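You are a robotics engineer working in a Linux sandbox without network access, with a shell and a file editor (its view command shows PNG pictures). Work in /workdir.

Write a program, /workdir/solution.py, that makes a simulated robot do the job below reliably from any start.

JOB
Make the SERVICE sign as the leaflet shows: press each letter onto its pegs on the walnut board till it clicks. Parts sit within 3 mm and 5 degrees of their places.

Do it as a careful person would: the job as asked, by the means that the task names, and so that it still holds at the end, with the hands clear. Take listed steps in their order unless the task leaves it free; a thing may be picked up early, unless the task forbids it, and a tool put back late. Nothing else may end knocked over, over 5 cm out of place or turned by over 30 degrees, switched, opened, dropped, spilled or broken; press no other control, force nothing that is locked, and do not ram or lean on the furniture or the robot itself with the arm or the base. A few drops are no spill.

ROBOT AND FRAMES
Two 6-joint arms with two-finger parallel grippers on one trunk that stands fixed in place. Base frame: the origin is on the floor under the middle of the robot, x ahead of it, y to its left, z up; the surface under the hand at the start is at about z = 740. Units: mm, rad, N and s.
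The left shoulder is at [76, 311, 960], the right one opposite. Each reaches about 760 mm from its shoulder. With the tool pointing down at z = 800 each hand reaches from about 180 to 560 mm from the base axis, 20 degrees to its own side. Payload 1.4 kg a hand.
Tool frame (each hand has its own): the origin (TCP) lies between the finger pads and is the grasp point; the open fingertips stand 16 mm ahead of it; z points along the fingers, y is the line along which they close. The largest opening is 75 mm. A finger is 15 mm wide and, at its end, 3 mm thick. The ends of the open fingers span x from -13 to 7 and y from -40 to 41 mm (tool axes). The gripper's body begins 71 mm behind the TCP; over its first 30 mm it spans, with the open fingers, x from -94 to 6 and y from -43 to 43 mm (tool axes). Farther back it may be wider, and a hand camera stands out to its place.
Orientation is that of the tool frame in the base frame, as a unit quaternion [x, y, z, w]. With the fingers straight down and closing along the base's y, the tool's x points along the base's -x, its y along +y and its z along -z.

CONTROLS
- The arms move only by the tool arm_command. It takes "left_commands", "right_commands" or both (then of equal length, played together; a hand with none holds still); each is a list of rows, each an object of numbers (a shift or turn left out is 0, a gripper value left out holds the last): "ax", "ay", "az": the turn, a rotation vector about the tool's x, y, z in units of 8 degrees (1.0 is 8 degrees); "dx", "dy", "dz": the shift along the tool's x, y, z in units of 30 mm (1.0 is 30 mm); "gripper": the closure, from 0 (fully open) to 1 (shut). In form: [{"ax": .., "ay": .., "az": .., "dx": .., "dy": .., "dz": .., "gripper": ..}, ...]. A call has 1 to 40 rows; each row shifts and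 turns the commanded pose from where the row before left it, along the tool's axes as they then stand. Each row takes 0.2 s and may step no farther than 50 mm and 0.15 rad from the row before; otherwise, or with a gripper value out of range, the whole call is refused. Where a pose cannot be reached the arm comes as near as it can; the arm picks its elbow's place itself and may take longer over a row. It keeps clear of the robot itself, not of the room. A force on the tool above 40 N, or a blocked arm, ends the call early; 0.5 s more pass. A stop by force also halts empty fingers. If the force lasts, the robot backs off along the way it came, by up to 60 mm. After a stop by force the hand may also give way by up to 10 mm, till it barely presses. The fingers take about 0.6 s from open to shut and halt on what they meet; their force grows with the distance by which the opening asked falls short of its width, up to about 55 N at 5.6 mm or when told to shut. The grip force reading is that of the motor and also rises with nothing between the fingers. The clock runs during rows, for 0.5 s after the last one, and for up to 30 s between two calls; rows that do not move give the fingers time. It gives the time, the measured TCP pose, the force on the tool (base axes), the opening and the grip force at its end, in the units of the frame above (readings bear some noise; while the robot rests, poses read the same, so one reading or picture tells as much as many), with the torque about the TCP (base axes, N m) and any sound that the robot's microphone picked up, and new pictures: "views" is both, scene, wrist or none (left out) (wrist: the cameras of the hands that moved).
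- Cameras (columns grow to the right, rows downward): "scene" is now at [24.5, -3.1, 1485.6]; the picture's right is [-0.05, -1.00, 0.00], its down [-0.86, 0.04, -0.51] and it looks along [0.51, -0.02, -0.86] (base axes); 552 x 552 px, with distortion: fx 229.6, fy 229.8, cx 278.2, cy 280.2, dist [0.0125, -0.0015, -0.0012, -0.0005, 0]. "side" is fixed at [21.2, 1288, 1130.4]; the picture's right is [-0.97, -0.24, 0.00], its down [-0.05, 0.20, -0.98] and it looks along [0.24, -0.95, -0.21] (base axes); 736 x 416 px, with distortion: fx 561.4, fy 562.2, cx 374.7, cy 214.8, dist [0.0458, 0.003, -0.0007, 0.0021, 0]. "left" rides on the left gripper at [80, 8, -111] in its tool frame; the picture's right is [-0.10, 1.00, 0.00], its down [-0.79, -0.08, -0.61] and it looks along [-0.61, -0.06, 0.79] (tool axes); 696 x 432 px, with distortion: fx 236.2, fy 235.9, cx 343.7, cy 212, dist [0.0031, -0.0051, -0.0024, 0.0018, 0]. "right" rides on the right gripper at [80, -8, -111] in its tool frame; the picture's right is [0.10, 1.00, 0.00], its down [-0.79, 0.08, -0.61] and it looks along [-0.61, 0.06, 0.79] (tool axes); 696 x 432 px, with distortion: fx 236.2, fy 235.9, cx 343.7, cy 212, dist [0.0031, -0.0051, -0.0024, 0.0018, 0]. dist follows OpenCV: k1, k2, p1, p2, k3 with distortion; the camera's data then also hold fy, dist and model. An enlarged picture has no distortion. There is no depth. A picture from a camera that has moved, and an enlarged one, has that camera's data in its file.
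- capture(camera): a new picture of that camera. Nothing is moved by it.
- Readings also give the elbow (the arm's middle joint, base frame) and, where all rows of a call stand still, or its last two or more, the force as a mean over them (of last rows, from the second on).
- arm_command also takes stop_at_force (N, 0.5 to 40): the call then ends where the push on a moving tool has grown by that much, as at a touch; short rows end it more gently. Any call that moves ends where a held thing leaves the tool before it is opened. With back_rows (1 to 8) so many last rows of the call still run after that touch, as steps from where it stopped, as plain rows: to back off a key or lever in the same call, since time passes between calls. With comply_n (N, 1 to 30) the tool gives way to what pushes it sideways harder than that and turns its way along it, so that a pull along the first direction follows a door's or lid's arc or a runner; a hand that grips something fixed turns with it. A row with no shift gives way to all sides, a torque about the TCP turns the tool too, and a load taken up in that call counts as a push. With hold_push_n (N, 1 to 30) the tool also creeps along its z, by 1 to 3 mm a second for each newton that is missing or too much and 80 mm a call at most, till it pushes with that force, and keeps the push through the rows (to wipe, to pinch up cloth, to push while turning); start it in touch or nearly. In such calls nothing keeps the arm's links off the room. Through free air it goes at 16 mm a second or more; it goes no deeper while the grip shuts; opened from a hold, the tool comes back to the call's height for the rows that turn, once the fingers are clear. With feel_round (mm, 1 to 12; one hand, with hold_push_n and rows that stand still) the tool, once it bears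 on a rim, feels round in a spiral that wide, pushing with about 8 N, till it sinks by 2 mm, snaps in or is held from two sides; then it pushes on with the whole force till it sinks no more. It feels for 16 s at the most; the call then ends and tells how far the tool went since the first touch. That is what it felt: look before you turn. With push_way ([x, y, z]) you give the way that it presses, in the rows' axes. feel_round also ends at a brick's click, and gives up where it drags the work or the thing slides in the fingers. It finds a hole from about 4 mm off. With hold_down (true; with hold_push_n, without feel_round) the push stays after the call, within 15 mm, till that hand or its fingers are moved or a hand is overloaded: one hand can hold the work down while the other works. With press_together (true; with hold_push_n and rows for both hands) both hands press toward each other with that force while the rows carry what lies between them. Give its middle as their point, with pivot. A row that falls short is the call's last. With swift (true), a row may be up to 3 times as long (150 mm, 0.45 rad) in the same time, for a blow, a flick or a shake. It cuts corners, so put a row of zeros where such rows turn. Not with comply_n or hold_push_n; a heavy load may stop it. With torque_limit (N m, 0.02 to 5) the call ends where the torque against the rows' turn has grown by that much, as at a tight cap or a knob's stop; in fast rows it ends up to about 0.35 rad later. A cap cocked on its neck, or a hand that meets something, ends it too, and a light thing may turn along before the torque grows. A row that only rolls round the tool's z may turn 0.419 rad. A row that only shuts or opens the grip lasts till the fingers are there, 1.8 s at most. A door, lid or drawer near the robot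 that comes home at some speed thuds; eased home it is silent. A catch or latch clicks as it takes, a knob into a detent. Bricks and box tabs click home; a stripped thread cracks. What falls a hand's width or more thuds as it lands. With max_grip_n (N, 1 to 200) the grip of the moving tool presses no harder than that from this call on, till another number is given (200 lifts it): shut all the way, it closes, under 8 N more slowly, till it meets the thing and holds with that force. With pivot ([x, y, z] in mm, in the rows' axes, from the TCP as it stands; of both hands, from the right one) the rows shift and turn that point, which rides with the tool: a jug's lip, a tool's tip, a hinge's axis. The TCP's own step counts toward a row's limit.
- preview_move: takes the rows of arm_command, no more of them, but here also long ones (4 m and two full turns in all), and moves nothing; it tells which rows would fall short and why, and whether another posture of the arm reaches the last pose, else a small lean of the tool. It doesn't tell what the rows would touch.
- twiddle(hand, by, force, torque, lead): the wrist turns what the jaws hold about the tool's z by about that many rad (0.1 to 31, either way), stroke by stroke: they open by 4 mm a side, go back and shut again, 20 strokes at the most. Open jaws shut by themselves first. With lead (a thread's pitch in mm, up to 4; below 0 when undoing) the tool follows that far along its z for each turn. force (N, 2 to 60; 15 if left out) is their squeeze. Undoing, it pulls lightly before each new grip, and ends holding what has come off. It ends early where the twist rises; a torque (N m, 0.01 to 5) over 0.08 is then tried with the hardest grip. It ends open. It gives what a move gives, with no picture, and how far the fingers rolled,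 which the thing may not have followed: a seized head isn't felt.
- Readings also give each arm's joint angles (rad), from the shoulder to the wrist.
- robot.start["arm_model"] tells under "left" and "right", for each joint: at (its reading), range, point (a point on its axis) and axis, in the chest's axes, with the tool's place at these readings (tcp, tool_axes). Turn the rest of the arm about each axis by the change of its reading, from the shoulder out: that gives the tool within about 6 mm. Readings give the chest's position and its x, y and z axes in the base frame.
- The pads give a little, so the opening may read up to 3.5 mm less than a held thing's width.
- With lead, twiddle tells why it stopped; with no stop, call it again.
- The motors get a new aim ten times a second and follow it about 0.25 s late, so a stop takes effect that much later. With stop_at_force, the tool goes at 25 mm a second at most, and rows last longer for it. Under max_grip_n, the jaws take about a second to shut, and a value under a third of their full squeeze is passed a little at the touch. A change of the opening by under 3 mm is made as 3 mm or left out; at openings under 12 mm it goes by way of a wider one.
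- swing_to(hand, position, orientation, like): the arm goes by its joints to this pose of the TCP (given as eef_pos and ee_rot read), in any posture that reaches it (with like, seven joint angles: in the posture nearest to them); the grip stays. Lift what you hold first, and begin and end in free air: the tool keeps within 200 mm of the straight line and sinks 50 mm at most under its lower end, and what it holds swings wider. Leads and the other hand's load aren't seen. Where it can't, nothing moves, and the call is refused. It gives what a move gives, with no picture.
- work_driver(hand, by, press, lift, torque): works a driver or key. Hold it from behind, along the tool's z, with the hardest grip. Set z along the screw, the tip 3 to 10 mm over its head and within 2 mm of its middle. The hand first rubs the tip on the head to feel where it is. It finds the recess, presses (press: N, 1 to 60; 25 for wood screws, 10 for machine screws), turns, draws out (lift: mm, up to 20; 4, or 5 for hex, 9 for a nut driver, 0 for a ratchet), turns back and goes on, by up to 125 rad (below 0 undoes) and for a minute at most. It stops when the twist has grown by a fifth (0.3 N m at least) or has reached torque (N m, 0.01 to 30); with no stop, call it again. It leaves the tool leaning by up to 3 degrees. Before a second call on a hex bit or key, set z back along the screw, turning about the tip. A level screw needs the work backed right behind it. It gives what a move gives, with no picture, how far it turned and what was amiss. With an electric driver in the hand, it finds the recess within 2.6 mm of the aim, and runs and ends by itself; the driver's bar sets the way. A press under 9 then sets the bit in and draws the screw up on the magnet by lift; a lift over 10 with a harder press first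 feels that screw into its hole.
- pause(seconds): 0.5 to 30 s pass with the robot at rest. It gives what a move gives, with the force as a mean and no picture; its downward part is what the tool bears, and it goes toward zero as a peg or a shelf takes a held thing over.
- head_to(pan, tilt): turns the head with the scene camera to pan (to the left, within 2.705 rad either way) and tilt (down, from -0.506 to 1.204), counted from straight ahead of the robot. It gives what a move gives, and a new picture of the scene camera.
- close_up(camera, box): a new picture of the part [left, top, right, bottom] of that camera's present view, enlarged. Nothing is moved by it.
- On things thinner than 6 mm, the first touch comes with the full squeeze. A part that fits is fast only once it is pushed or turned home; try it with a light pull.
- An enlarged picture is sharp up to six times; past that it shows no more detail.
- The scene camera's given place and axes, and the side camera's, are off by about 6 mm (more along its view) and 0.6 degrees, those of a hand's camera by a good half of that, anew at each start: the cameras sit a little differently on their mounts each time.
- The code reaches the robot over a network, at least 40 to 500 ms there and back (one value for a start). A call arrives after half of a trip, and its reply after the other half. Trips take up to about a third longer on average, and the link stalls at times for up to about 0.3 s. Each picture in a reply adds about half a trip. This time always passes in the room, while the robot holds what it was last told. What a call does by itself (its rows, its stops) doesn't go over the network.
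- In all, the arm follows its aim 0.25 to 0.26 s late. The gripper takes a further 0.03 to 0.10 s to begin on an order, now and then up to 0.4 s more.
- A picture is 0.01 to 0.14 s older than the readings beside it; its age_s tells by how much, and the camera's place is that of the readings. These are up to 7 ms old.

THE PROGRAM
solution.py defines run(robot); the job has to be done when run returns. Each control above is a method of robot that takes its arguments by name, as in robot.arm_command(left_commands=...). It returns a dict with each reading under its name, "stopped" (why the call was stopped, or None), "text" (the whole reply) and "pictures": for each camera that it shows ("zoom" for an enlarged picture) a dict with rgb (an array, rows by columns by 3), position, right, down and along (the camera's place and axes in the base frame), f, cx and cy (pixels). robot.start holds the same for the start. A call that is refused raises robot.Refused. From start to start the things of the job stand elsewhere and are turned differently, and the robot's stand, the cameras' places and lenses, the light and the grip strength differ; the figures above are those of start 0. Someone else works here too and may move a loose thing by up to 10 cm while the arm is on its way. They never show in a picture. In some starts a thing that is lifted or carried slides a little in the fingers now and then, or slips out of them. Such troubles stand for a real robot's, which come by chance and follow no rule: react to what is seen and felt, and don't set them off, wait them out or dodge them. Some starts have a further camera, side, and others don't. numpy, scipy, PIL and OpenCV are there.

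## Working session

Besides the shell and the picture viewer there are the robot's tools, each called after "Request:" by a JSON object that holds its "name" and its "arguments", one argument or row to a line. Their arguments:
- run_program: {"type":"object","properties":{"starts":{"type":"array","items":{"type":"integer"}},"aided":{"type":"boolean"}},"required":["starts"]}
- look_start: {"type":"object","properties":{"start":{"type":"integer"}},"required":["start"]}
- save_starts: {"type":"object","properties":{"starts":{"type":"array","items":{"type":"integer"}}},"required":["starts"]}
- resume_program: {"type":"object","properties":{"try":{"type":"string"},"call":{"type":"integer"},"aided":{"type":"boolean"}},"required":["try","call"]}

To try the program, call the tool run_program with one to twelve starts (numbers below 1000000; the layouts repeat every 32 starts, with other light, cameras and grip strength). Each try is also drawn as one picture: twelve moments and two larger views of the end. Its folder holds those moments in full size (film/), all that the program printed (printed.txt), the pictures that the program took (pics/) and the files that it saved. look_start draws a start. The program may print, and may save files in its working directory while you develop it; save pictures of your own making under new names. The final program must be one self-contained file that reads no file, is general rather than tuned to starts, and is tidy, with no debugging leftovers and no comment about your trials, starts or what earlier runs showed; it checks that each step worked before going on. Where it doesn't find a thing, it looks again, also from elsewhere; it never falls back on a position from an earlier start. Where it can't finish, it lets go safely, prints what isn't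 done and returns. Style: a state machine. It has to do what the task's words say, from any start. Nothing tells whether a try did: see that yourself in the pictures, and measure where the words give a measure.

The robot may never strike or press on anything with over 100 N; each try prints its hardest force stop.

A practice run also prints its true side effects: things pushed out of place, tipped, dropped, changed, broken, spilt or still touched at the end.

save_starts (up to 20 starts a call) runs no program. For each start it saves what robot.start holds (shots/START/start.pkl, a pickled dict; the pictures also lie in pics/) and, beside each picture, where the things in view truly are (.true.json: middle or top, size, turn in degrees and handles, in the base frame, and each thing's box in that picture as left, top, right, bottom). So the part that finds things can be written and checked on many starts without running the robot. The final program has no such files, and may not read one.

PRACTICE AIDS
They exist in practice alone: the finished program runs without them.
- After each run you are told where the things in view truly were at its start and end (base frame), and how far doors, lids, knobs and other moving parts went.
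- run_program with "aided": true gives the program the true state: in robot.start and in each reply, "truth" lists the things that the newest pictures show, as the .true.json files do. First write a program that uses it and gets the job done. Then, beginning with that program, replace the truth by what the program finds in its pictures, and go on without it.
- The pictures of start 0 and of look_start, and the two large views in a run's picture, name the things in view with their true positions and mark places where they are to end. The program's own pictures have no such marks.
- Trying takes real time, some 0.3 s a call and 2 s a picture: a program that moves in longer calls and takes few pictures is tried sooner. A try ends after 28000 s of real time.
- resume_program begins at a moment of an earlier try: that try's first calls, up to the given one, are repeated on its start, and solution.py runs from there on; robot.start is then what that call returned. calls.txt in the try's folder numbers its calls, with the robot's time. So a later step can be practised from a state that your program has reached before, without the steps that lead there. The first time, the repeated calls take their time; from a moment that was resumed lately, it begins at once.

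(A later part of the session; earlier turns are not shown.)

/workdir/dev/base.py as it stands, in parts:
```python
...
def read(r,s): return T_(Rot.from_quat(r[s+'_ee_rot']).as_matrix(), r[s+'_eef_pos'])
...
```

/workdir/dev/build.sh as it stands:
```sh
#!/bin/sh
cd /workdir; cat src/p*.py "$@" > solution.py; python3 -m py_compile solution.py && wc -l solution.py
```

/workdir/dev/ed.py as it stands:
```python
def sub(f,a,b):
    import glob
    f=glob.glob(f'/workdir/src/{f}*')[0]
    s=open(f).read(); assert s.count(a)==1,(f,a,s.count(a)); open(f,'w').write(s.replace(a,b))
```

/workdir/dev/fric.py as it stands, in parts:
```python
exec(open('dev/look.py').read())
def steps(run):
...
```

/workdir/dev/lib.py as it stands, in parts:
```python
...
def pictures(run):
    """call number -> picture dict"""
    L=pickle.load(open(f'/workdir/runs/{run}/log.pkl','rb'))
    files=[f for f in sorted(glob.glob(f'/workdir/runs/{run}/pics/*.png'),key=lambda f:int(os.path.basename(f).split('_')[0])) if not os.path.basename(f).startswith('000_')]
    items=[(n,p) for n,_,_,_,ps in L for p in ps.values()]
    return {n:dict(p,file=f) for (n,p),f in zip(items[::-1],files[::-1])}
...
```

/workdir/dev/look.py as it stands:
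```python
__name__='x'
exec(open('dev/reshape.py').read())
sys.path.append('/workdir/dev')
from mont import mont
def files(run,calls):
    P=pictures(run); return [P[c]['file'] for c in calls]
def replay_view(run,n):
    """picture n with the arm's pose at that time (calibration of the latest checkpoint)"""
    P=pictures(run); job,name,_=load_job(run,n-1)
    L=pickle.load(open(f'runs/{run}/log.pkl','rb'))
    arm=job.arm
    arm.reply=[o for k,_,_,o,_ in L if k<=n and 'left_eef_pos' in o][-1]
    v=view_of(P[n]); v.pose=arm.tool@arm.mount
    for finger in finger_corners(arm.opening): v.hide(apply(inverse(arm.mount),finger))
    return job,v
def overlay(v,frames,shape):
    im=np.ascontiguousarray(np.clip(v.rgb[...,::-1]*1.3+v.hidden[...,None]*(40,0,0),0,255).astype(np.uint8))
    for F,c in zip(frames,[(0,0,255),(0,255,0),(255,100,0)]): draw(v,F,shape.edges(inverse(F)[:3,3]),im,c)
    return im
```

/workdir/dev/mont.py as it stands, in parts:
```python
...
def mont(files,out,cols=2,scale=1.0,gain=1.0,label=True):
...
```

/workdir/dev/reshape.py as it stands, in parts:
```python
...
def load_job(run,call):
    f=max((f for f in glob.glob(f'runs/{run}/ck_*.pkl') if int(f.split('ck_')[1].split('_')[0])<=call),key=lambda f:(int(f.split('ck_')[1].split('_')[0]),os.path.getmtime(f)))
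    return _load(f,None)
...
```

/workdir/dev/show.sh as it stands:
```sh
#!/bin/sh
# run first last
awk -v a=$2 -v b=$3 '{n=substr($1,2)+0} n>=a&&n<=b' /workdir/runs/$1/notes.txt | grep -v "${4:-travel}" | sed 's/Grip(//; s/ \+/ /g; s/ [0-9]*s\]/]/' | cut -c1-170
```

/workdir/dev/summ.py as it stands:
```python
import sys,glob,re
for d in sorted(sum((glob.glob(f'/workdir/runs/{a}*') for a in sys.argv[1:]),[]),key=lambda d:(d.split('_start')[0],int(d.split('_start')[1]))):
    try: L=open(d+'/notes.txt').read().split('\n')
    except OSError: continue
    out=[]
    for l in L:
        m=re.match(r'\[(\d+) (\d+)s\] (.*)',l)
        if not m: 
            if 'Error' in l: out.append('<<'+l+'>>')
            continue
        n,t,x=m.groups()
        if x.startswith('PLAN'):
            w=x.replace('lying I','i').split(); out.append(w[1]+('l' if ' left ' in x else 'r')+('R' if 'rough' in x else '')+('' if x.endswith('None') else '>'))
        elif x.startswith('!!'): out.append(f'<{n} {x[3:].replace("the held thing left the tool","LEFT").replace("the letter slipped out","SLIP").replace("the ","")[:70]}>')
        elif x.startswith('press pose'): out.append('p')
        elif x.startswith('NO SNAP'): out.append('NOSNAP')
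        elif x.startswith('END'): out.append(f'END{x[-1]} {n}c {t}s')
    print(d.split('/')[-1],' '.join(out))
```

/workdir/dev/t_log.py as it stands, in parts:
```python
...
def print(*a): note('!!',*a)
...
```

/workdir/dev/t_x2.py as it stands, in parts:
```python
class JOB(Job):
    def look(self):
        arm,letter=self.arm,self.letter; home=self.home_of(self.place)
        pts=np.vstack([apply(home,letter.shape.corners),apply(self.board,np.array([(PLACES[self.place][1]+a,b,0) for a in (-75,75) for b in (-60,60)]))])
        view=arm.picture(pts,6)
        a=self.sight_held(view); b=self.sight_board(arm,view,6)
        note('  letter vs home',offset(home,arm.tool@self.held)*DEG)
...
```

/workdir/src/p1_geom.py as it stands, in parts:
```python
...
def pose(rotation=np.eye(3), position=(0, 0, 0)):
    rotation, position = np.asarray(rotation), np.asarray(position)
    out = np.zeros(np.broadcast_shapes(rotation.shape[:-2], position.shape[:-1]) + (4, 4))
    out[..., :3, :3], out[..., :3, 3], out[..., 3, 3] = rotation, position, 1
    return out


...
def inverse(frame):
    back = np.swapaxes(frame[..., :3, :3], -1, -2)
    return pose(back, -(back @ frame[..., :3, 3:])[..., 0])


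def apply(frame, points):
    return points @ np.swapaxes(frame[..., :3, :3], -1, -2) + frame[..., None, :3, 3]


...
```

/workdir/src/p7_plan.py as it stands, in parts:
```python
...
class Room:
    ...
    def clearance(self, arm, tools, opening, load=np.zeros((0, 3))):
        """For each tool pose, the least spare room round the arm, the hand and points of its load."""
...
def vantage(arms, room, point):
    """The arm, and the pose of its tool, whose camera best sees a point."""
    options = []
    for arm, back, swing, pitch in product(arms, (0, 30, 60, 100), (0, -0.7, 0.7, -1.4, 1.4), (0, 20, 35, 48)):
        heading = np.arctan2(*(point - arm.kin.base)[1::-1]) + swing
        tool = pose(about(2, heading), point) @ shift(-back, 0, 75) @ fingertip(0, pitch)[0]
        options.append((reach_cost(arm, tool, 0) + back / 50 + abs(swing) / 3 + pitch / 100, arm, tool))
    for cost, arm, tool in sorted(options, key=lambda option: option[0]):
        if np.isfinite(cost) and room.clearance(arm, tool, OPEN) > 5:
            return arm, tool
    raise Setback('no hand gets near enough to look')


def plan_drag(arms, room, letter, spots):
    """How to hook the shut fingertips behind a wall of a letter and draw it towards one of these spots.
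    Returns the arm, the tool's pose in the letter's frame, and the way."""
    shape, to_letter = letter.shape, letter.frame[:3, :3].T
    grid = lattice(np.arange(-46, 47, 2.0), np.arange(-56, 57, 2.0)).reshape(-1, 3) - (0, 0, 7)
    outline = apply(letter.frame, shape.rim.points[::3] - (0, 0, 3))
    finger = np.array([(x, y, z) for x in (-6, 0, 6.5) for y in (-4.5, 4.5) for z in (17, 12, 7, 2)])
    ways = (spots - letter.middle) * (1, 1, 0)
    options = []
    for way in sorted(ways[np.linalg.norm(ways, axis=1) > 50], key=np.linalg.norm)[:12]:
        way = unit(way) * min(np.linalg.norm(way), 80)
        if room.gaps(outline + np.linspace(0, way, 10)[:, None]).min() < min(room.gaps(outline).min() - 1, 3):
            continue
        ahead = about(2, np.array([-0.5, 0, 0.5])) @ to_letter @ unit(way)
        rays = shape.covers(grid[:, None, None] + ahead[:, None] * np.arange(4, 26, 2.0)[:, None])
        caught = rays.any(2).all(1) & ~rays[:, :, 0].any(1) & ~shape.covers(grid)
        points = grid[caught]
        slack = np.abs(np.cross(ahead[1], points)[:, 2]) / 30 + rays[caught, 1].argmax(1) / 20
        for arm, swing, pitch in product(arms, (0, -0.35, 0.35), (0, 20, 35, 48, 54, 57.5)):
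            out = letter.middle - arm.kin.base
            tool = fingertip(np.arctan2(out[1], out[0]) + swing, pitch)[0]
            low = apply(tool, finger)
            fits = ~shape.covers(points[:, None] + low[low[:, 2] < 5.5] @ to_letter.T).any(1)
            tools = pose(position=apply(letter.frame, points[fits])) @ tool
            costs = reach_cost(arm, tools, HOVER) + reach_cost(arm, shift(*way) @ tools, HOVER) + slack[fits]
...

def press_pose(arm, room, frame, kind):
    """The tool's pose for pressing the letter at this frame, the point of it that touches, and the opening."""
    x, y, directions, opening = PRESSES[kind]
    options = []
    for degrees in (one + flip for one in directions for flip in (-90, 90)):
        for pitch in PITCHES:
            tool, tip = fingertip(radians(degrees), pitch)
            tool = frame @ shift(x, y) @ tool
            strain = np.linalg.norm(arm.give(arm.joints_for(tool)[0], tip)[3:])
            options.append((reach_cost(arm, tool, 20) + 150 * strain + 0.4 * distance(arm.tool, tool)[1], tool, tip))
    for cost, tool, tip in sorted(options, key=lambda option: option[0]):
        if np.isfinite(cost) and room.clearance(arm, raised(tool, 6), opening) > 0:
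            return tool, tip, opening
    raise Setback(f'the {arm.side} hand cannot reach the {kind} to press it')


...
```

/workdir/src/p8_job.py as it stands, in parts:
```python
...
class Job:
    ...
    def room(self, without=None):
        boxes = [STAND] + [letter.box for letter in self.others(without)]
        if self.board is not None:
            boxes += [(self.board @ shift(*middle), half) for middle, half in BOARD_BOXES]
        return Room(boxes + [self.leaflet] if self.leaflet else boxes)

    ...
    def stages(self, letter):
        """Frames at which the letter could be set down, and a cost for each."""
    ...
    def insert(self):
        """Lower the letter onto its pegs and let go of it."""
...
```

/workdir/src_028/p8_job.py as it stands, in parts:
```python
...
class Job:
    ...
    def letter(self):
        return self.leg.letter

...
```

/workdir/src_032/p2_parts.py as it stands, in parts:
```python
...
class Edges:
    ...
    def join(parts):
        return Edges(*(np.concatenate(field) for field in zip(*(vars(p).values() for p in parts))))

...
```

```bash
cd /workdir && cat > /tmp/g.py <<'EOF'
exec(open('dev/look.py').read())
import inspect
src=open('src/p7_plan.py').read(); i=src.index('def plan_drag('); j=src.index('def press_pose(')
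exec(src[i:j].replace("        if np.isfinite(cost) and room","        if np.isfinite(cost): print(round(cost,2),way,apply(inverse(letter.frame)@tool,np.array([(6,0,16)])),room.clearance(arm, pose(position=np.linspace(0, way, 5)) @ tool, 0))\n        if np.isfinite(cost) and room").replace("        points = grid[caught]","        points = grid[caught]; print(way,len(points))"))
for run,c in (('036_start91',470),):
    job,name,_=load_job(run,c); l=job.letter
    print([(o.kind,o.middle) for o in job.letters])
    spots = np.unique(job.stages(l)[0][:, :3, 3], axis=0)
    try: plan_drag(job.arms,job.room(l),l,spots)
    except Setback as e: print(e)
EOF
python3 /tmp/g.py | head -40
```

```text
[('L', array([674.1 , 141.22, 759.  ])), ('E', array([ 768.38, -468.17,  759.  ])), ('F', array([ 523.7 , -381.44,  759.  ]))]
[-79.66  -7.34   0.  ] 166
[-79.21  11.21   0.  ] 168
[-76.06 -24.78   0.  ] 206
[-74.9   28.11   0.  ] 113
[-69.82 -39.06   0.  ] 210
[-68.33  41.61   0.  ] 113
[-79.78  -5.96   0.  ] 165
[-79.48   9.12   0.  ] 168
[-77.35 -20.43   0.  ] 195
[-62.68 -49.71   0.  ] 226
[-61.18  51.55   0.  ] 116
[-72.86 -33.04   0.  ] 213
no hand can get at the E
```

```bash
cd /workdir && python3 - <<'EOF'
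import sys; sys.path.insert(0,'/workdir/dev')
from ed import sub
sub('p7','''    finger = np.array([(x, y, z) for x in (-6, 0, 6.5) for y in (-4.5, 4.5) for z in (17, 12, 7, 2)])
''','''    finger = np.array([(x, y, z) for x in (-6, 0, 6.5) for y in (-4, 4) for z in (17, 13, 9)])
''')
sub('p7','low[low[:, 2] < 5.5]','low[low[:, 2] < 4]')
sub('p7','np.arange(-46, 47, 2.0), np.arange(-56, 57, 2.0)','np.arange(-45, 46, 1.5), np.arange(-54, 55, 1.5)')
EOF
sed -i "s/for run,c in (('036_start91',470),):/for run,c in (('036_start91',470),('036_start123',416),('036_start91',477),('036_start123',424)):/; s/; print(way,len(points))//" /tmp/g.py; python3 /tmp/g.py | cut -c1-150; dev/show.sh 036_start101 196 216 "arch" | head -40;  dev/show.sh 036_start105 200 216 "arch" | head -40
```

```text
[('L', array([674.1 , 141.22, 759.  ])), ('E', array([ 768.38, -468.17,  759.  ])), ('F', array([ 523.7 , -381.44,  759.  ]))]
3.0 [-79.21  11.21   0.  ] [[ -0.  -13.5  -7. ]] [1.03 1.03 1.03 1.03 1.03]
[('L', array([670.1 , 126.14, 759.  ])), ('E', array([ 759.12, -482.56,  759.  ])), ('F', array([ 514.16, -394.67,  759.  ]))]
2.61 [-77.17  21.09   0.  ] [[  0.  -13.5  -7. ]] [ 1.03  1.03  1.03 -3.15 -6.23]
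2.65 [-78.16  17.07   0.  ] [[  0.  -13.5  -7. ]] [ 1.03  1.03  1.03 -0.06 -2.12]
2.67 [-79.98   1.72   0.  ] [[  0.  -13.5  -7. ]] [1.03 1.03 1.03 1.03 1.03]
[('L', array([674.08, 141.21, 759.  ])), ('E', array([ 769.37, -465.57,  759.  ])), ('F', array([ 523.71, -381.44,  759.  ]))]
3.01 [-79.43   9.56   0.  ] [[  0.  -13.5  -7. ]] [1.03 1.03 1.03 1.03 1.03]
[('L', array([670.06, 126.13, 759.  ])), ('E', array([ 759.84, -479.74,  759.  ])), ('F', array([ 514.15, -394.67,  759.  ]))]
2.63 [-78.47  15.58   0.  ] [[  0.  -13.5  -7. ]] [ 1.03  1.03  1.03 -1.16 -2.83]
2.63 [-77.64  19.27   0.  ] [[  0.  -13.5  -7. ]] [ 1.03  1.03  1.03 -3.98 -6.59]
2.65 [-74.31  29.63   0.  ] [[  0.  -13.5  -7. ]] [  1.03   1.03   1.03  -9.03 -12.47]
2.66 [-80.    -0.14   0.  ] [[  0.  -13.5  -7. ]] [1.03 1.03 1.03 1.03 1.03]
[196] sink [-0.62 0.05 6.06] [0.3 0. 0.1]
[197] sink [-0.21 -0.55 3.18] [-0.8 0.9 1.8]
[198] sink [0.01 0.78 0.25] [1.6 0.7 0.2]
[199] shut 13.3 59.4 [ 0.23 0.61 0.03 -0.04 -0.01 0.1 ]
[201] travel right [ 511.15 -157.93 818.05] 18
[203] !! align: right arm: it fell short
[205] travel right [ 365.75 -206.72 814.8 ] 14
[207] held 0.76 0.82 [ 2.54 -1.53 -12.18 -3.28 -2.57 4.6 ]
[209] sink [ 7.6 0.7 23.32] [ 0.2 -0.4 3.8]
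[210] sink [-2.48 0.5 20.99] [ 0.5 -0.7 2.4]
[211] sink [-1.98 0.49 20.04] [1.4 0.9 4.1]
[212] sink [-2.08 0.6 19.69] [-0.1 -0.7 4.4]
[212] !! set_down: the V does not get down to the table
[214] travel right [ 325.89 -309.47 814.8 ] 13
[216] held 1.0 0.9 [ -2.55 2.63 -10.42 21.87 -1.53 -4.87]
[202] letter I 1.0 0.77 [ 3.83 2.06 -10.83 4.14 0.99 0.48]
[202] letter lying I 1.0 0.97 [ 0.54 -0.63 -0.19 -0.04 -0.32 -0.11]
[203] sink [-0.17 0.14 12.33] [-1.3 1. 1.3]
[204] sink [ 2.6 -0.86 9.06] [0.3 0.1 0.4]
[205] sink [-0.19 -0.3 3.96] [-0.2 0.3 1.1]
[206] sink [-2.17 1.06 -0.76] [-0.3 0.7 0.2]
[207] shut 18.2 57.8 [ 1.22 -2.13 0.65 0.49 0.08 -0.24]
[208] travel left [338.34 270.69 814. ] 18
[210] held 0.97 0.36 [ 0.01 -0.66 0.27 -0.1 -0.14 0.05]
[212] sink [-0.55 0.09 12.43] [ 0. -0.8 1.8]
[213] sink [-0.46 0.1 12.13] [-1.4 -0.5 4. ]
[214] sink [-0.45 -0.11 12.33] [-1.2 0.3 4.4]
[214] !! set_down: the lying I does not get down to the table
[216] travel left [458.34 299.31 814. ] 12
```

```bash
cd /workdir && python3 - <<'EOF'
import pickle,numpy as np
for run,ns in (('036_start101',(202,203,204)),('036_start105',(211,214))):
  L=pickle.load(open(f'runs/{run}/log.pkl','rb'))
  for n,name,k,out,_ in L:
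    if n in ns:
        side='right' if 'right_commands' in k else 'left'
        print(n,name,len(k.get(side+'_commands',[])),' | '.join(l for l in out['text'].split('\n') if not l.startswith(('left' if side=='right' else 'right','chest','head'))))
        if side+'_commands' in k: print('  sum',np.sum([list(r.values())[:6] for r in k[side+'_commands']],0).round(2))
EOF
grep "survey\|PLAN" runs/036_start105/notes.txt | sed -n 1,12p | cut -c1-330
cat > /tmp/g.py <<'EOF'
exec(open('dev/look.py').read())
mont(files('036_start105',[210])+files('036_start101',[207]),'view/a.png')
EOF
python3 /tmp/g.py; cat dev/mont.py | head -20
```

```text
202 arm_command 18 t: 291.3 | right_eef_pos: [505.0, -199.1, 827.3] | right_ee_rot: [0.104, 0.989, -0.082, 0.07] | right_contact_force: [1.3, -6.1, 3.2] | right_torque: [-0.3, 0.13, 0.33] | right_opening: 12.8 | right_grasp_force: 59.5 | right_joint angles: [0.255, 0.923, 0.0, 1.084, 1.061, 1.773, 0.454] | right_elbow: [283.0, -242.0, 1118.8] | right joints allow a turn about the tool's z of: [1.571, -2.618]
  sum [-3.33 12.69  0.56  0.66  0.18  2.82]
203 arm_command 8 t: 293.5 | right_eef_pos: [505.8, -195.5, 826.5] | right_ee_rot: [0.107, 0.988, -0.083, 0.068] | right_contact_force: [1.9, -10.9, 5.8] | right_torque: [-0.58, 0.23, 0.47] | right_opening: 12.8 | right_grasp_force: 59.0 | right_joint angles: [0.262, 0.935, 0.0, 1.063, 1.073, 1.777, 0.471] | right_elbow: [285.1, -240.0, 1116.9] | right joints allow a turn about the tool's z of: [1.396, -2.618]
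  sum [ 0.33  1.15  0.14 -0.79  0.23  0.22]
204 arm_command 2 t: 294.5 | right_eef_pos: [505.8, -195.5, 826.5] | right_ee_rot: [0.107, 0.988, -0.084, 0.068] | right_contact_force: [1.7, -10.6, 6.7] | right_mean force: [1.18, -10.91, 6.43] | right_torque: [-0.6, 0.21, 0.45] | right_opening: 12.8 | right_grasp_force: 59.6 | right_joint angles: [0.262, 0.935, 0.0, 1.063, 1.073, 1.777, 0.471] | right_elbow: [285.1, -240.0, 1116.9] | right joints allow a turn about the tool's z of: [1.396, -2.618]
  sum [0. 0. 0. 0. 0. 0.]
211 arm_command 4 t: 337.2 | left_eef_pos: [323.8, 272.7, 768.0] | left_ee_rot: [0.181, 0.983, -0.011, 0.0] | left_contact_force: [-1.1, -1.2, -0.2] | left_torque: [0.03, -0.01, 0.01] | left_opening: 18.2 | left_grasp_force: 58.2 | left_joint angles: [0.127, 0.469, 0.0, 2.178, 0.497, 1.546, -0.237] | left_elbow: [198.0, 282.0, 1195.8] | left joints allow a turn about the tool's z of: [1.92, -2.443]
  sum [ 0.02  0.07  1.57  0.06 -0.03 -0.05]
214 arm_command 1 t: 340.4 | left_eef_pos: [322.4, 272.5, 764.9] | left_ee_rot: [0.18, 0.984, -0.014, -0.003] | left_contact_force: [-1.2, 0.3, 4.4] | left_torque: [-0.02, -0.15, -0.05] | left_opening: 17.6 | left_grasp_force: 58.0 | left_joint angles: [0.124, 0.48, 0.0, 2.178, 0.492, 1.543, -0.237] | left_elbow: [201.0, 282.0, 1193.9] | left joints allow a turn about the tool's z of: [1.92, -2.443]
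  sum [-0.01  0.   -0.   -0.01  0.02  0.02]
[6 11s] survey [445.96 -74.78 760.7 ] [('C', [351.0, 425.0, 759.0]), ('lying I', [449.0, 249.0, 754.0]), ('V', [528.0, -509.0, 759.0]), ('S', [323.0, 202.0, 759.0]), ('R', [292.0, -238.0, 759.0]), ('L', [580.0, 124.0, 759.0]), ('F', [424.0, -396.0, 759.0]), ('E', [507.0, 347.0, 759.0]), ('E', [590.0, -315.0, 759.0])]
[22 60s] PLAN S [323.16 202.26 759.  ] 1.0 left Grip(x=0.3, y=-15, degrees=32, width=46, style='snug', gap=9.0) True 0 None
[66 120s] PLAN E [507.39 346.81 759.  ] 1.02 left Grip(x=-2, y=0, degrees=0, width=40, style='snug', gap=9.0) True 0 None
[104 174s] PLAN R [ 292.14 -237.63  759.  ] 1.16 right Grip(x=-0.8, y=13, degrees=0, width=47.4, style='snug', gap=9.0) True 0 None
[150 243s] PLAN V [ 528.48 -508.9   759.  ] 1.47 right Grip(x=-16.8, y=24, degrees=14.7, width=14, style='snug', gap=4.5) True 20 None
[195 303s] PLAN lying I [448.53 248.58 754.  ] 3.76 left Grip(x=0, y=0, degrees=0, width=19, style='snug', gap=9.0) True 0 (array([340., 270.]), -112)
[227 359s] PLAN lying I [459.65 299.08 754.  ] 3.75 left Grip(x=0, y=0, degrees=0, width=19, style='snug', gap=9.0) True 0 (array([490., 330.]), -67)
[250 386s] PLAN lying I [491.46 330.47 754.  ] 2.63 left Grip(x=0, y=0, degrees=90, width=72, style='tight', gap=9.0) False 20 None
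[273 421s] PLAN I [493.3  329.86 759.  ] 2.26 left Grip(x=0, y=0, degrees=0, width=14, style='snug', gap=9.0) False 0 (array([280.,  60.]), 23)
[296 457s] PLAN I [280.16  58.9  759.  ] 1.0 right Grip(x=0, y=0, degrees=0, width=14, style='snug', gap=9.0) True 0 None
[340 527s] PLAN C [351.44 425.38 759.  ] 2.24 left Grip(x=-17.5, y=0, degrees=0, width=14, style='snug', gap=9.0) False 0 (array([280.,  90.]), 0)
[366 570s] PLAN C [280.66  89.26 759.  ] 1.0 right Grip(x=-17.5, y=0, degrees=0, width=14, style='snug', gap=9.0) True 0 None
import sys,cv2,numpy as np,glob
def mont(files,out,cols=2,scale=1.0,gain=1.0,label=True):
    ims=[]
    for f in files:
        im=cv2.imread(f)
        if scale!=1: im=cv2.resize(im,None,fx=scale,fy=scale,interpolation=cv2.INTER_AREA if scale<1 else cv2.INTER_CUBIC)
        im=np.clip(im*gain,0,255).astype(np.uint8)
        if label: cv2.putText(im,f.split('/')[-1][:-4],(4,14),0,0.45,(0,255,255),1)
        ims.append(im)
    h=max(i.shape[0] for i in ims);w=max(i.shape[1] for i in ims)
    rows=(len(ims)+cols-1)//cols
    M=np.zeros((rows*h,cols*w,3),np.uint8)
    for k,im in enumerate(ims):
        M[k//cols*h:k//cols*h+im.shape[0],k%cols*w:k%cols*w+im.shape[1]]=im
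    cv2.imwrite(out,M)
if __name__=='__main__':
    out,cols,scale=sys.argv[1],int(sys.argv[2]),float(sys.argv[3])
    mont(sys.argv[4:],out,cols,scale)
```

```bash
cd /workdir && grep -h "survey\|PLAN" runs/036_start101/notes.txt | sed -n 1,7p | cut -c1-300; ls runs/036_start101/film | head -20; cat > /tmp/g.py <<'EOF'
exec(open('dev/look.py').read())
P=pictures('036_start105'); print([k for k in sorted(P) if 195<k<235])
P1=pictures('036_start101'); print([k for k in sorted(P1) if 195<k<235])
mont(files('036_start105',[210,218])+files('036_start101',[207,216]),'view/a.png',2,0.7)
EOF
python3 /tmp/g.py
```

```text
[6 11s] survey [ 490.62 -124.4   760.7 ] [('lying I', [558.0, 191.0, 754.0]), ('C', [569.0, 304.0, 759.0]), ('R', [659.0, -106.0, 759.0]), ('S', [337.0, 289.0, 759.0]), ('V', [365.0, -548.0, 759.0]), ('L', [624.0, 75.0, 759.0]), ('E', [614.0, -282.0, 759.0]), ('F', [470.0, -446.0, 759.0]), ('E', [34
[22 58s] PLAN S [336.54 289.36 759.  ] 1.06 left Grip(x=0.3, y=-15, degrees=32, width=46, style='snug', gap=9.0) True 0 None
[62 109s] PLAN E [342.99 137.89 759.  ] 1.49 right Grip(x=-2, y=0, degrees=0, width=40, style='snug', gap=9.0) True 20 None
[105 171s] PLAN R [ 659.15 -106.39  759.  ] 2.8 right Grip(x=-0.8, y=13, degrees=0, width=47.4, style='snug', gap=9.0) False 42 (array([ 310., -120.]), -158)
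[129 202s] PLAN R [ 309.24 -120.44  759.  ] 1.12 right Grip(x=-0.8, y=13, degrees=0, width=47.4, style='snug', gap=9.0) True 10 None
[179 262s] PLAN V [ 365.19 -547.9   759.  ] 1.06 right Grip(x=16.8, y=24, degrees=-14.7, width=14, style='snug', gap=4.5) True 10 None
[225 321s] PLAN V [ 310.54 -330.    759.  ] 1.06 right Grip(x=16.8, y=24, degrees=-14.7, width=14, style='snug', gap=4.5) True 10 None
00_0s.png
01_40s.png
02_72s.png
03_117s.png
04_152s.png
05_212s.png
06_268s.png
07_369s.png
08_456s.png
09_641s.png
10_726s.png
11_780s.png
[199, 202, 210, 218, 229, 232]
[207, 216, 227, 230]
```

View /workdir/view/a.png

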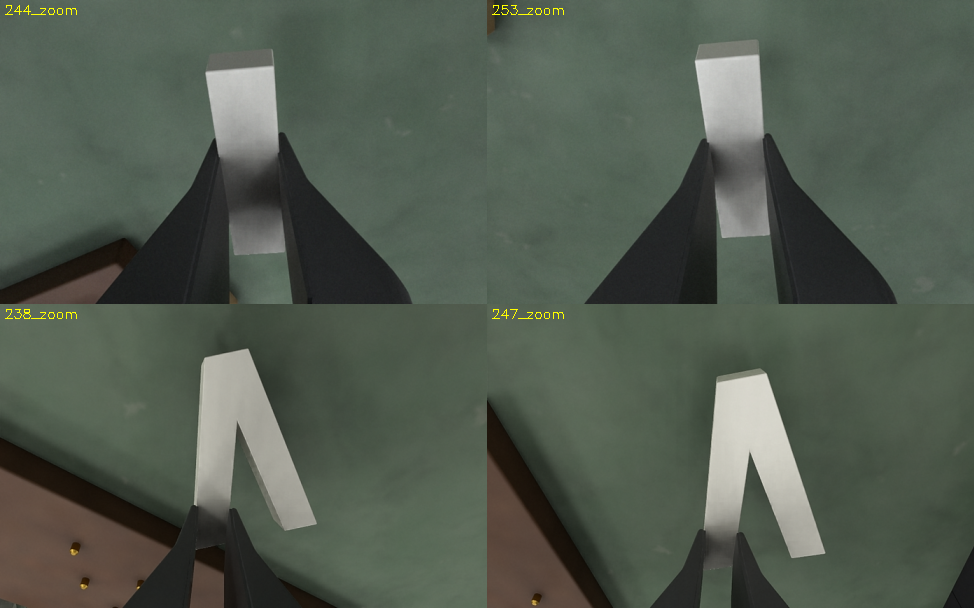

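```bash
cd /workdir && dev/build.sh dev/t_log.py
```

```text
1883 solution.py
```

Request:
{"name": "run_program", "arguments": {
  "starts": [155,187,110,111,112,113,114,115,116,117,118,119]
}}

```text
start 155: the program ran to its end; ended at 666 s after 485 calls; force stops 0; side effects: none; picture: runs/037_start155/film.png
truly, at the start (base frame, mm): letter s middle [506.0, 264.0, 749.0], turned 1.0 degrees; letter e middle [571.0, 473.0, 749.0], turned -55.0 degrees; letter r middle [337.0, -234.0, 749.0], turned -177.0 degrees; letter v middle [346.0, -528.0, 749.0], turned -143.0 degrees; letter i middle [504.0, 358.0, 747.0], turned -162.0 degrees; letter c middle [383.0, 123.0, 749.0], turned 77.0 degrees; letter e middle [754.0, -476.0, 749.0], turned -53.0 degrees; letter f middle [512.0, -392.0, 749.0], turned -96.0 degrees; letter l middle [665.0, 130.0, 749.0], turned -95.0 degrees
truly, at the end (base frame, mm): letter s middle [532.0, 107.0, 772.0], turned 90.0 degrees; letter e middle [532.0, 44.0, 772.0], turned -90.0 degrees; letter r middle [532.0, -19.0, 772.0], turned -90.0 degrees; letter v middle [532.0, -87.0, 772.0], turned -90.0 degrees; letter i middle [532.0, -138.0, 772.0], turned -90.0 degrees; letter c middle [532.0, -186.0, 772.0], turned -90.0 degrees; letter e middle [532.0, -249.0, 772.0], turned -90.0 degrees
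placed 7

start 187: the program ran to its end; ended at 1132 s after 749 calls; force stops 0; side effects: none; picture: runs/037_start187/film.png
truly, at the start (base frame, mm): letter s middle [506.0, 264.0, 749.0], turned 1.0 degrees; letter e middle [572.0, 473.0, 749.0], turned -55.0 degrees; letter r middle [337.0, -234.0, 749.0], turned -177.0 degrees; letter v middle [346.0, -528.0, 749.0], turned -143.0 degrees; letter i middle [504.0, 358.0, 747.0], turned -162.0 degrees; letter c middle [383.0, 123.0, 749.0], turned 77.0 degrees; letter e middle [753.0, -476.0, 749.0], turned -53.0 degrees; letter f middle [512.0, -392.0, 749.0], turned -96.0 degrees
truly, at the end (base frame, mm): letter s middle [532.0, 107.0, 772.0], turned 90.0 degrees; letter e middle [532.0, 44.0, 772.0], turned -90.0 degrees; letter r middle [532.0, -19.0, 772.0], turned -90.0 degrees; letter v middle [532.0, -88.0, 772.0], turned -91.0 degrees; letter i middle [532.0, -139.0, 772.0], turned -90.0 degrees; letter c middle [532.0, -187.0, 772.0], turned -90.0 degrees; letter e middle [532.0, -249.0, 772.0], turned -90.0 degrees
placed 7

start 110: the program ran to its end; ended at 799 s after 481 calls; force stops 0; side effects: none; picture: runs/037_start110/film.png
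truly, at the start (base frame, mm): letter s middle [387.0, 418.0, 749.0], turned 163.0 degrees; letter e middle [392.0, 293.0, 749.0], turned -59.0 degrees; letter r middle [287.0, -451.0, 749.0], turned -69.0 degrees; letter v middle [498.0, -570.0, 749.0], turned 175.0 degrees; letter i middle [477.0, 402.0, 747.0], turned -96.0 degrees; letter c middle [367.0, -3.0, 749.0], turned -175.0 degrees; letter e middle [336.0, -261.0, 749.0], turned 114.0 degrees; letter f middle [462.0, -392.0, 749.0], turned -96.0 degrees; letter l middle [615.0, 130.0, 749.0], turned -95.0 degrees
truly, at the end (base frame, mm): letter s middle [482.0, 107.0, 772.0], turned 90.0 degrees; letter e middle [482.0, 44.0, 772.0], turned -90.0 degrees; letter r middle [482.0, -19.0, 772.0], turned -89.0 degrees; letter v middle [482.0, -88.0, 772.0], turned -90.0 degrees; letter i middle [482.0, -139.0, 772.0], turned 90.0 degrees; letter c middle [482.0, -187.0, 772.0], turned -91.0 degrees; letter e middle [482.0, -249.0, 772.0], turned -90.0 degrees
placed 7

start 111: the program ran to its end; ended at 807 s after 561 calls; force stops 0; side effects: none; picture: runs/037_start111/film.png
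truly, at the start (base frame, mm): letter s middle [615.0, 171.0, 749.0], turned 91.0 degrees; letter e middle [365.0, 207.0, 749.0], turned -19.0 degrees; letter r middle [260.0, -290.0, 749.0], turned 3.0 degrees; letter v middle [385.0, -572.0, 749.0], turned -62.0 degrees; letter i middle [600.0, -79.0, 747.0], turned 115.0 degrees; letter c middle [449.0, 316.0, 749.0], turned 52.0 degrees; letter e middle [585.0, -188.0, 749.0], turned 37.0 degrees; letter l middle [565.0, 80.0, 749.0], turned -95.0 degrees; letter f middle [412.0, -442.0, 749.0], turned -96.0 degrees
truly, at the end (base frame, mm): letter s middle [432.0, 57.0, 772.0], turned 90.0 degrees; letter e middle [432.0, -6.0, 772.0], turned -90.0 degrees; letter r middle [432.0, -69.0, 772.0], turned -90.0 degrees; letter v middle [432.0, -138.0, 772.0], turned -89.0 degrees; letter i middle [432.0, -189.0, 772.0], turned 90.0 degrees; letter c middle [432.0, -237.0, 772.0], turned -90.0 degrees; letter e middle [432.0, -299.0, 772.0], turned -90.0 degrees; letter f middle [412.0, -442.0, 749.0], turned -96.0 degrees
placed 7

start 112: the program ran to its end; ended at 825 s after 528 calls; force stops 0; side effects: none; picture: runs/037_start112/film.png
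truly, at the start (base frame, mm): letter s middle [529.0, 339.0, 749.0], turned -62.0 degrees; letter e middle [299.0, 346.0, 749.0], turned 66.0 degrees; letter r middle [639.0, -370.0, 749.0], turned -155.0 degrees; letter v middle [406.0, -437.0, 749.0], turned -44.0 degrees; letter i middle [650.0, 413.0, 747.0], turned 31.0 degrees; letter c middle [274.0, 135.0, 749.0], turned 64.0 degrees; letter e middle [566.0, -150.0, 749.0], turned 112.0 degrees; letter f middle [412.0, -292.0, 749.0], turned -96.0 degrees
truly, at the end (base frame, mm): letter s middle [432.0, 207.0, 772.0], turned -90.0 degrees; letter e middle [432.0, 144.0, 772.0], turned -90.0 degrees; letter r middle [432.0, 81.0, 772.0], turned -90.0 degrees; letter v middle [432.0, 12.0, 772.0], turned -91.0 degrees; letter i middle [432.0, -39.0, 772.0], turned 90.0 degrees; letter c middle [432.0, -86.0, 772.0], turned -90.0 degrees; letter e middle [432.0, -149.0, 772.0], turned -90.0 degrees
placed 7

start 113: the program ran to its end; ended at 842 s after 522 calls; force stops 0; side effects: none; picture: runs/037_start113/film.png
truly, at the start (base frame, mm): letter s middle [482.0, 250.0, 749.0], turned 143.0 degrees; letter e middle [551.0, -2.0, 749.0], turned 170.0 degrees; letter r middle [553.0, -240.0, 749.0], turned 118.0 degrees; letter v middle [453.0, -590.0, 749.0], turned 172.0 degrees; letter i middle [380.0, 338.0, 747.0], turned 128.0 degrees; letter c middle [243.0, 155.0, 749.0], turned -45.0 degrees; letter e middle [597.0, -147.0, 749.0], turned 175.0 degrees; letter f middle [412.0, -392.0, 749.0], turned -96.0 degrees; letter l middle [565.0, 130.0, 749.0], turned -95.0 degrees
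truly, at the end (base frame, mm): letter s middle [432.0, 107.0, 772.0], turned 90.0 degrees; letter e middle [432.0, 44.0, 772.0], turned -90.0 degrees; letter r middle [432.0, -19.0, 772.0], turned -90.0 degrees; letter v middle [432.0, -88.0, 772.0], turned -90.0 degrees; letter i middle [432.0, -139.0, 772.0], turned 90.0 degrees; letter c middle [432.0, -186.0, 772.0], turned -90.0 degrees; letter e middle [432.0, -249.0, 772.0], turned -90.0 degrees; letter f middle [412.0, -392.0, 749.0], turned -96.0 degrees
placed 7

start 114: the program ran to its end; ended at 746 s after 460 calls; force stops 0; side effects: none; picture: runs/037_start114/film.png
truly, at the start (base frame, mm): letter s middle [556.0, 353.0, 749.0], turned 168.0 degrees; letter e middle [468.0, 320.0, 749.0], turned 169.0 degrees; letter r middle [252.0, -253.0, 749.0], turned -70.0 degrees; letter v middle [547.0, -343.0, 749.0], turned -30.0 degrees; letter i middle [250.0, 118.0, 747.0], turned -96.0 degrees; letter c middle [349.0, 390.0, 749.0], turned 66.0 degrees; letter e middle [317.0, -434.0, 749.0], turned -155.0 degrees; letter f middle [412.0, -342.0, 749.0], turned -96.0 degrees; letter l middle [565.0, 180.0, 749.0], turned -95.0 degrees
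truly, at the end (base frame, mm): letter s middle [432.0, 157.0, 772.0], turned 90.0 degrees; letter e middle [432.0, 94.0, 772.0], turned -90.0 degrees; letter r middle [432.0, 31.0, 772.0], turned -90.0 degrees; letter v middle [432.0, -38.0, 772.0], turned -90.0 degrees; letter i middle [432.0, -89.0, 772.0], turned 90.0 degrees; letter c middle [432.0, -137.0, 772.0], turned -91.0 degrees; letter e middle [391.0, -362.0, 761.0], turned -132.0 degrees; letter f middle [413.0, -341.0, 749.0], turned -96.0 degrees
placed 6

start 115: the program ran to its end; ended at 759 s after 491 calls; force stops 0; side effects: none; picture: runs/037_start115/film.png
truly, at the start (base frame, mm): letter s middle [564.0, 418.0, 749.0], turned -58.0 degrees; letter e middle [407.0, 490.0, 749.0], turned 121.0 degrees; letter r middle [571.0, -177.0, 749.0], turned -88.0 degrees; letter v middle [288.0, -308.0, 749.0], turned -87.0 degrees; letter i middle [591.0, 326.0, 747.0], turned 179.0 degrees; letter c middle [397.0, 388.0, 749.0], turned 3.0 degrees; letter e middle [577.0, -319.0, 749.0], turned 169.0 degrees; letter f middle [412.0, -292.0, 749.0], turned -96.0 degrees
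truly, at the end (base frame, mm): letter s middle [432.0, 207.0, 772.0], turned -90.0 degrees; letter e middle [432.0, 144.0, 772.0], turned -90.0 degrees; letter r middle [432.0, 81.0, 772.0], turned -90.0 degrees; letter v middle [432.0, 12.0, 772.0], turned -90.0 degrees; letter i middle [432.0, -39.0, 772.0], turned 90.0 degrees; letter c middle [432.0, -86.0, 772.0], turned -91.0 degrees; letter e middle [432.0, -149.0, 772.0], turned -90.0 degrees
placed 7

start 116: the program ran to its end; ended at 813 s after 553 calls; force stops 0; side effects: none; picture: runs/037_start116/film.png
truly, at the start (base frame, mm): letter s middle [512.0, 339.0, 749.0], turned -106.0 degrees; letter e middle [573.0, -66.0, 749.0], turned -6.0 degrees; letter r middle [551.0, -203.0, 749.0], turned 33.0 degrees; letter v middle [411.0, -548.0, 749.0], turned -136.0 degrees; letter i middle [550.0, 181.0, 747.0], turned -121.0 degrees; letter c middle [314.0, 378.0, 749.0], turned -101.0 degrees; letter e middle [508.0, -447.0, 749.0], turned 90.0 degrees; letter f middle [412.0, -442.0, 749.0], turned -96.0 degrees
truly, at the end (base frame, mm): letter s middle [432.0, 57.0, 772.0], turned -90.0 degrees; letter e middle [432.0, -299.0, 772.0], turned -90.0 degrees; letter r middle [432.0, -69.0, 772.0], turned -90.0 degrees; letter v middle [432.0, -138.0, 772.0], turned -90.0 degrees; letter i middle [432.0, -189.0, 772.0], turned -90.0 degrees; letter c middle [432.0, -237.0, 772.0], turned -90.0 degrees; letter e middle [432.0, -6.0, 772.0], turned -90.0 degrees; letter f middle [412.0, -442.0, 749.0], turned -96.0 degrees
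placed 7

start 117: the program ran to its end; ended at 783 s after 515 calls; force stops 0; side effects: none; picture: runs/037_start117/film.png
truly, at the start (base frame, mm): letter s middle [489.0, 542.0, 749.0], turned -31.0 degrees; letter e middle [700.0, 412.0, 749.0], turned 25.0 degrees; letter r middle [393.0, -407.0, 749.0], turned -74.0 degrees; letter v middle [561.0, -408.0, 749.0], turned -107.0 degrees; letter i middle [346.0, 424.0, 747.0], turned 13.0 degrees; letter c middle [533.0, 446.0, 749.0], turned -79.0 degrees; letter e middle [558.0, -291.0, 749.0], turned -133.0 degrees; letter f middle [462.0, -292.0, 749.0], turned -96.0 degrees
truly, at the end (base frame, mm): letter s middle [482.0, 207.0, 772.0], turned -90.0 degrees; letter e middle [482.0, -149.0, 772.0], turned -90.0 degrees; letter r middle [482.0, 81.0, 772.0], turned -90.0 degrees; letter v middle [482.0, 12.0, 772.0], turned -91.0 degrees; letter i middle [482.0, -39.0, 772.0], turned 90.0 degrees; letter c middle [482.0, -87.0, 772.0], turned -90.0 degrees; letter e middle [482.0, 144.0, 772.0], turned -90.0 degrees
placed 7

start 118: the program ran to its end; ended at 640 s after 429 calls; force stops 0; side effects: none; picture: runs/037_start118/film.png
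truly, at the start (base frame, mm): letter s middle [505.0, 281.0, 749.0], turned -49.0 degrees; letter e middle [275.0, 133.0, 749.0], turned 20.0 degrees; letter r middle [578.0, -158.0, 749.0], turned 32.0 degrees; letter v middle [355.0, -543.0, 749.0], turned -37.0 degrees; letter i middle [332.0, 252.0, 747.0], turned 176.0 degrees; letter c middle [365.0, 438.0, 749.0], turned -1.0 degrees; letter e middle [547.0, -356.0, 749.0], turned 173.0 degrees; letter f middle [412.0, -392.0, 749.0], turned -96.0 degrees; letter l middle [565.0, 130.0, 749.0], turned -95.0 degrees
truly, at the end (base frame, mm): letter s middle [432.0, 107.0, 772.0], turned -90.0 degrees; letter e middle [432.0, 44.0, 772.0], turned -89.0 degrees; letter r middle [432.0, -19.0, 772.0], turned -91.0 degrees; letter v middle [432.0, -88.0, 772.0], turned -90.0 degrees; letter i middle [432.0, -139.0, 772.0], turned 91.0 degrees; letter c middle [432.0, -186.0, 772.0], turned -91.0 degrees; letter e middle [432.0, -249.0, 772.0], turned -90.0 degrees; letter f middle [412.0, -392.0, 749.0], turned -96.0 degrees
placed 7

start 119: the program ran to its end; ended at 927 s after 524 calls; force stops 0; side effects: none; picture: runs/037_start119/film.png
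truly, at the start (base frame, mm): letter s middle [277.0, 358.0, 749.0], turned -1.0 degrees; letter e middle [503.0, 313.0, 749.0], turned 170.0 degrees; letter r middle [661.0, -61.0, 749.0], turned 114.0 degrees; letter v middle [309.0, -231.0, 749.0], turned 71.0 degrees; letter i middle [451.0, 479.0, 747.0], turned 132.0 degrees; letter c middle [635.0, 262.0, 749.0], turned 80.0 degrees; letter e middle [548.0, -379.0, 749.0], turned 3.0 degrees; letter f middle [462.0, -342.0, 749.0], turned -96.0 degrees; letter l middle [615.0, 180.0, 749.0], turned -95.0 degrees
truly, at the end (base frame, mm): letter s middle [482.0, 157.0, 772.0], turned 90.0 degrees; letter e middle [482.0, 94.0, 772.0], turned -90.0 degrees; letter r middle [482.0, 31.0, 772.0], turned -90.0 degrees; letter v middle [482.0, -38.0, 772.0], turned -90.0 degrees; letter i middle [482.0, -89.0, 772.0], turned -90.0 degrees; letter c middle [482.0, -136.0, 772.0], turned -91.0 degrees; letter e middle [482.0, -199.0, 772.0], turned -90.0 degrees
placed 7
```

```bash
cd /workdir && python3 dev/summ.py 037 | cut -c1-420; dev/show.sh 037_start114 405 470 "arch\|sink" | cut -c1-220 | tail -42; ls runs/037_start114/pics | tail -8
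```

```text
037_start110 Sl p El <64 approach: E is not where it was> El p Rr p p Vr p il <248 grasp: fingers do not get down beside lying I> il Il> Ir p Cr> Cr p Er> Er p END7 481c 798s
037_start111 Sl p El p Rr <113 approach: R is not where it was> Rr p Vr p ir> ir ir ir> ir <281 grasp: fingers do not get down beside lying I> ir <298 grasp: fingers do not get down beside lying I> ir> <316 set_down: right arm: SLIP> il> il Il> Ir p Cl> Cr p Er p END7 561c 807s
037_start112 Sl p El> <68 approach: E is not where it was> El> El p Rr> Rl p Vr p il> <280 grasp: fingers do not get down beside lying I> il> ir <333 grasp: fingers do not get down beside lying I> ir Ir p Cr p Er> Er p END7 528c 824s
037_start113 Sl p Er> El p Rr> Rr p Vr p il <259 approach: lying I is not where it was> il> il Il> Ir p Cl> Cr p Er> Er p END7 522c 842s
037_start114 Sl p El p Rr> Rl p Vr p il Ir p Cl> Cr p Er <391 align: right arm: SLIP> END6 460c 746s
037_start115 Sl p El> El p Rr p p Vr p il> il <300 grasp: fingers do not get down beside lying I> il Il p Cl p Er p END7 491c 758s
037_start116 Sl p Er> Er p Er p Rr p Vr p il> il <315 grasp: fingers do not get down beside lying I> il Il> Ir p Cl> Cr p Er> Er p END7 553c 812s
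037_start117 Sl p Er> El p Rr> Rl p p Vr p il Il p Cl> Cr p El> Er p END7 515c 782s
037_start118 Sl p Er p Rr p Vr p il> il Il> Ir p Cl> Cr p Er p END7 429c 640s
037_start119 Sl <24 approach: S is not where it was> Sl p El p Rr> Rl p Vr> Vr p il Il> Ir p Cl> Cr p Er p END7 524c 926s
037_start155 Sl p El p Rr p p Vr p il> il Il> Ir p Cr p Er> Er p END7 485c 666s
037_start187 Sl p El p Rr p p p p p p p p p p p Rr p p Vr p il> il Il> Ir p Cl> Cr p Er> Er p END7 749c 1131s
[406] travel left [ 119.9 520.1 1000. ] 27
[407] travel right [ 290. -110. 870.] 28
[409] travel right [ 300. -440. 870.] 18
[411] travel right [ 480. -450. 870.] 9
[413] travel right [ 490. -130. 870.] 14
[415] travel right [ 119.9 -519.9 1000. ] 27
[420] survey [432.02 -26.19 760.7 ] [('L', [567.0, 173.0, 759.0])]
[420] travel left [290. 110. 870.] 27
[422] travel left [300. 440. 870.] 17
[424] travel left [480. 450. 870.] 9
[426] travel left [490. 130. 870.] 14
[428] travel left [ 119.9 520.1 1000. ] 27
[429] travel right [ 290. -110. 870.] 28
[431] travel right [ 300. -440. 870.] 17
[433] travel right [ 480. -450. 870.] 9
[435] travel right [ 490. -130. 870.] 14
[437] travel right [ 119.9 -519.9 1000. ] 27
[442] survey [432.02 -26.19 760.7 ] [('L', [567.0, 173.0, 759.0])]
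[442] travel left [290. 110. 870.] 27
[444] travel left [300. 440. 870.] 17
[446] travel left [480. 450. 870.] 9
[448] travel left [490. 130. 870.] 14
[450] travel left [ 119.9 520.1 1000. ] 27
[451] travel right [ 290. -110. 870.] 28
[453] travel right [ 300. -440. 870.] 17
[455] travel right [ 480. -450. 870.] 9
[457] travel right [ 490. -130. 870.] 14
[459] travel right [ 119.9 -519.9 1000. ] 27
[460] END placed 6
499_right.json
499_right.png
502_right.json
502_right.png
504_right.json
504_right.png
506_right.json
506_right.png
```

```bash
cd /workdir && cat > /tmp/g.py <<'EOF'
exec(open('dev/look.py').read())
mont(files('037_start114',[442,452,454,456]),'view/a.png',2,0.8)
EOF
python3 /tmp/g.py; grep "PLAN E" runs/037_start114/notes.txt | tail -1; dev/show.sh 037_start114 386 397 arch;  dev/show.sh 037_start187 100 400 "arch\|sink\|travel" | grep "INSPECT\|PLAN\|press pose\|letter vs" | head -44 | cut -c1-120
```

```text
[376 562s] PLAN E [ 314.28 -439.31  759.  ] 1.0 right Grip(x=-2, y=0, degrees=0, width=40, style='snug', gap=9.0) True 0 None
[386] sink [ 0.53 -0.52 2.68] [-0.2 -0.5 0.3]
[387] sink [-1.08 1.13 0.2 ] [0.3 0.2 1.8]
[388] shut 39.4 55.9 [ 1.94 -0.55 1.2 0.04 -0.05 -0.06]
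[390] travel right [ 426.35 -203.31 817.2 ] 16
[391] >> stopped in row 10 (right hand): the held thing left the tool; the commanded pose is now the measured one ['stopped in row 10 (right hand): the held thing left th
[391] !! align: right arm: the letter slipped out
[392] travel right [ 119.9 -519.9 1000. ] 19
[397] survey [432.02 -26.19 760.7 ] [('L', [567.0, 173.0, 759.0])]
[397] travel left [290. 110. 870.] 27
[107] INSPECT E [ 0.28 0.59 0.14 0.44 -0.01 0.09] False
[107] press pose 19.999999999999993 (np.float64(8.545949017111903), np.float64(0.012275526019683378))
[119] INSPECT E [-0.02 0.88 -0.87 0.31 0.01 -0.09] True
[119] PLAN R [ 343.83 -232.56 759. ] 3.45 right x=-0.8, y=13, degrees=0, width=47.4, style='snug', gap=9.0) True 28 None
[134] letter vs home [ 5.71 -0.31 33.96 -0.72 -0.45 -0.84]
[139] letter vs home [ 0.17 -0.1 11.91 0.08 -0.29 0.05]
[156] letter vs home [-0.07 -1.9 11.22 -0.28 -0.21 -0.03]
[169] INSPECT R [0.25 0.86 0.38 0.2 0.16 0.02] False
[169] press pose 27.999999999999996 (np.float64(23.207710801463435), np.float64(0.009982730178197365))
[183] INSPECT R [-0.35 1.07 0.45 0.19 0.13 -0.51] False
[183] press pose 27.999999999999996 (np.float64(22.090789343176425), np.float64(0.015280037574417942))
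[199] INSPECT R [-0.35 1.1 0.39 0.19 0.14 -0.65] False
[199] press pose 27.999999999999996 (np.float64(23.129245215412723), np.float64(0.013252446707359151))
[216] INSPECT R [-0.35 1.08 0.47 0.15 0.1 -0.69] False
[216] press pose 27.999999999999996 (np.float64(22.727274963579347), np.float64(0.016394885208936966))
[231] INSPECT R [-0.41 0.99 0.45 0.17 0.09 -0.48] False
[231] press pose 27.999999999999996 (np.float64(22.283630039568255), np.float64(0.014564064434107182))
[247] INSPECT R [-0.42 1.04 0.41 0.17 0.16 -0.49] False
[247] press pose 27.999999999999996 (np.float64(22.904037087680642), np.float64(0.012529612700899556))
[265] INSPECT R [-0.19 1.04 0.41 0.18 0.15 -0.32] False
[265] press pose 27.999999999999996 (np.float64(22.49066119324529), np.float64(0.023464474704229556))
[282] INSPECT R [0.15 0.4 0.49 0.14 0.1 0.45] False
[282] press pose 27.999999999999996 (np.float64(22.7264701002207), np.float64(0.022686592200382896))
[298] INSPECT R [-0.04 0.47 0.38 0.19 0.14 0.03] False
[298] press pose 27.999999999999996 (np.float64(21.957152733196533), np.float64(0.02740727316922773))
[315] INSPECT R [0.04 0.5 0.38 0.15 0.14 0.31] False
[315] press pose 27.999999999999996 (np.float64(21.693691120925052), np.float64(0.02952493500806699))
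[332] INSPECT R [0.06 0.53 0.47 0.17 0.13 0.56] False
[332] press pose 27.999999999999996 (np.float64(21.931966520225554), np.float64(0.03464825613072637))
[347] INSPECT R [ 3.67 3.34 2.47 -4.37 4.57 4.17] False
[347] PLAN R [542.49 -22.22 783.47] 2.68 right x=-0.8, y=13, degrees=0, width=47.4, style='snug', gap=9.0) True 28 None
[364] letter vs home [ 2.97 -0.96 35.73 -0.36 -0.3 0.01]
[367] letter vs home [ 0.09 0.61 14.05 0.17 0.07 0.05]
[376] INSPECT R [0.19 0.52 0.43 0.23 0.18 0.51] False
[376] press pose 27.999999999999996 (np.float64(20.357417974986248), np.float64(0.005083763704293952))
[391] INSPECT R [-0.32 1.12 0.35 0.21 0.13 0.13] False
[391] press pose 27.999999999999996 (np.float64(20.118229837370954), np.float64(0.009092943562824295))Traceback (most recent call last):
  File "/tmp/g.py", line 2, in <module>
    mont(files('037_start114',[442,452,454,456]),'view/a.png',2,0.8)
         ~~~~~^^^^^^^^^^^^^^^^^^^^^^^^^^^^^^^^^^
  File "<string>", line 6, in files
KeyError: 452
```

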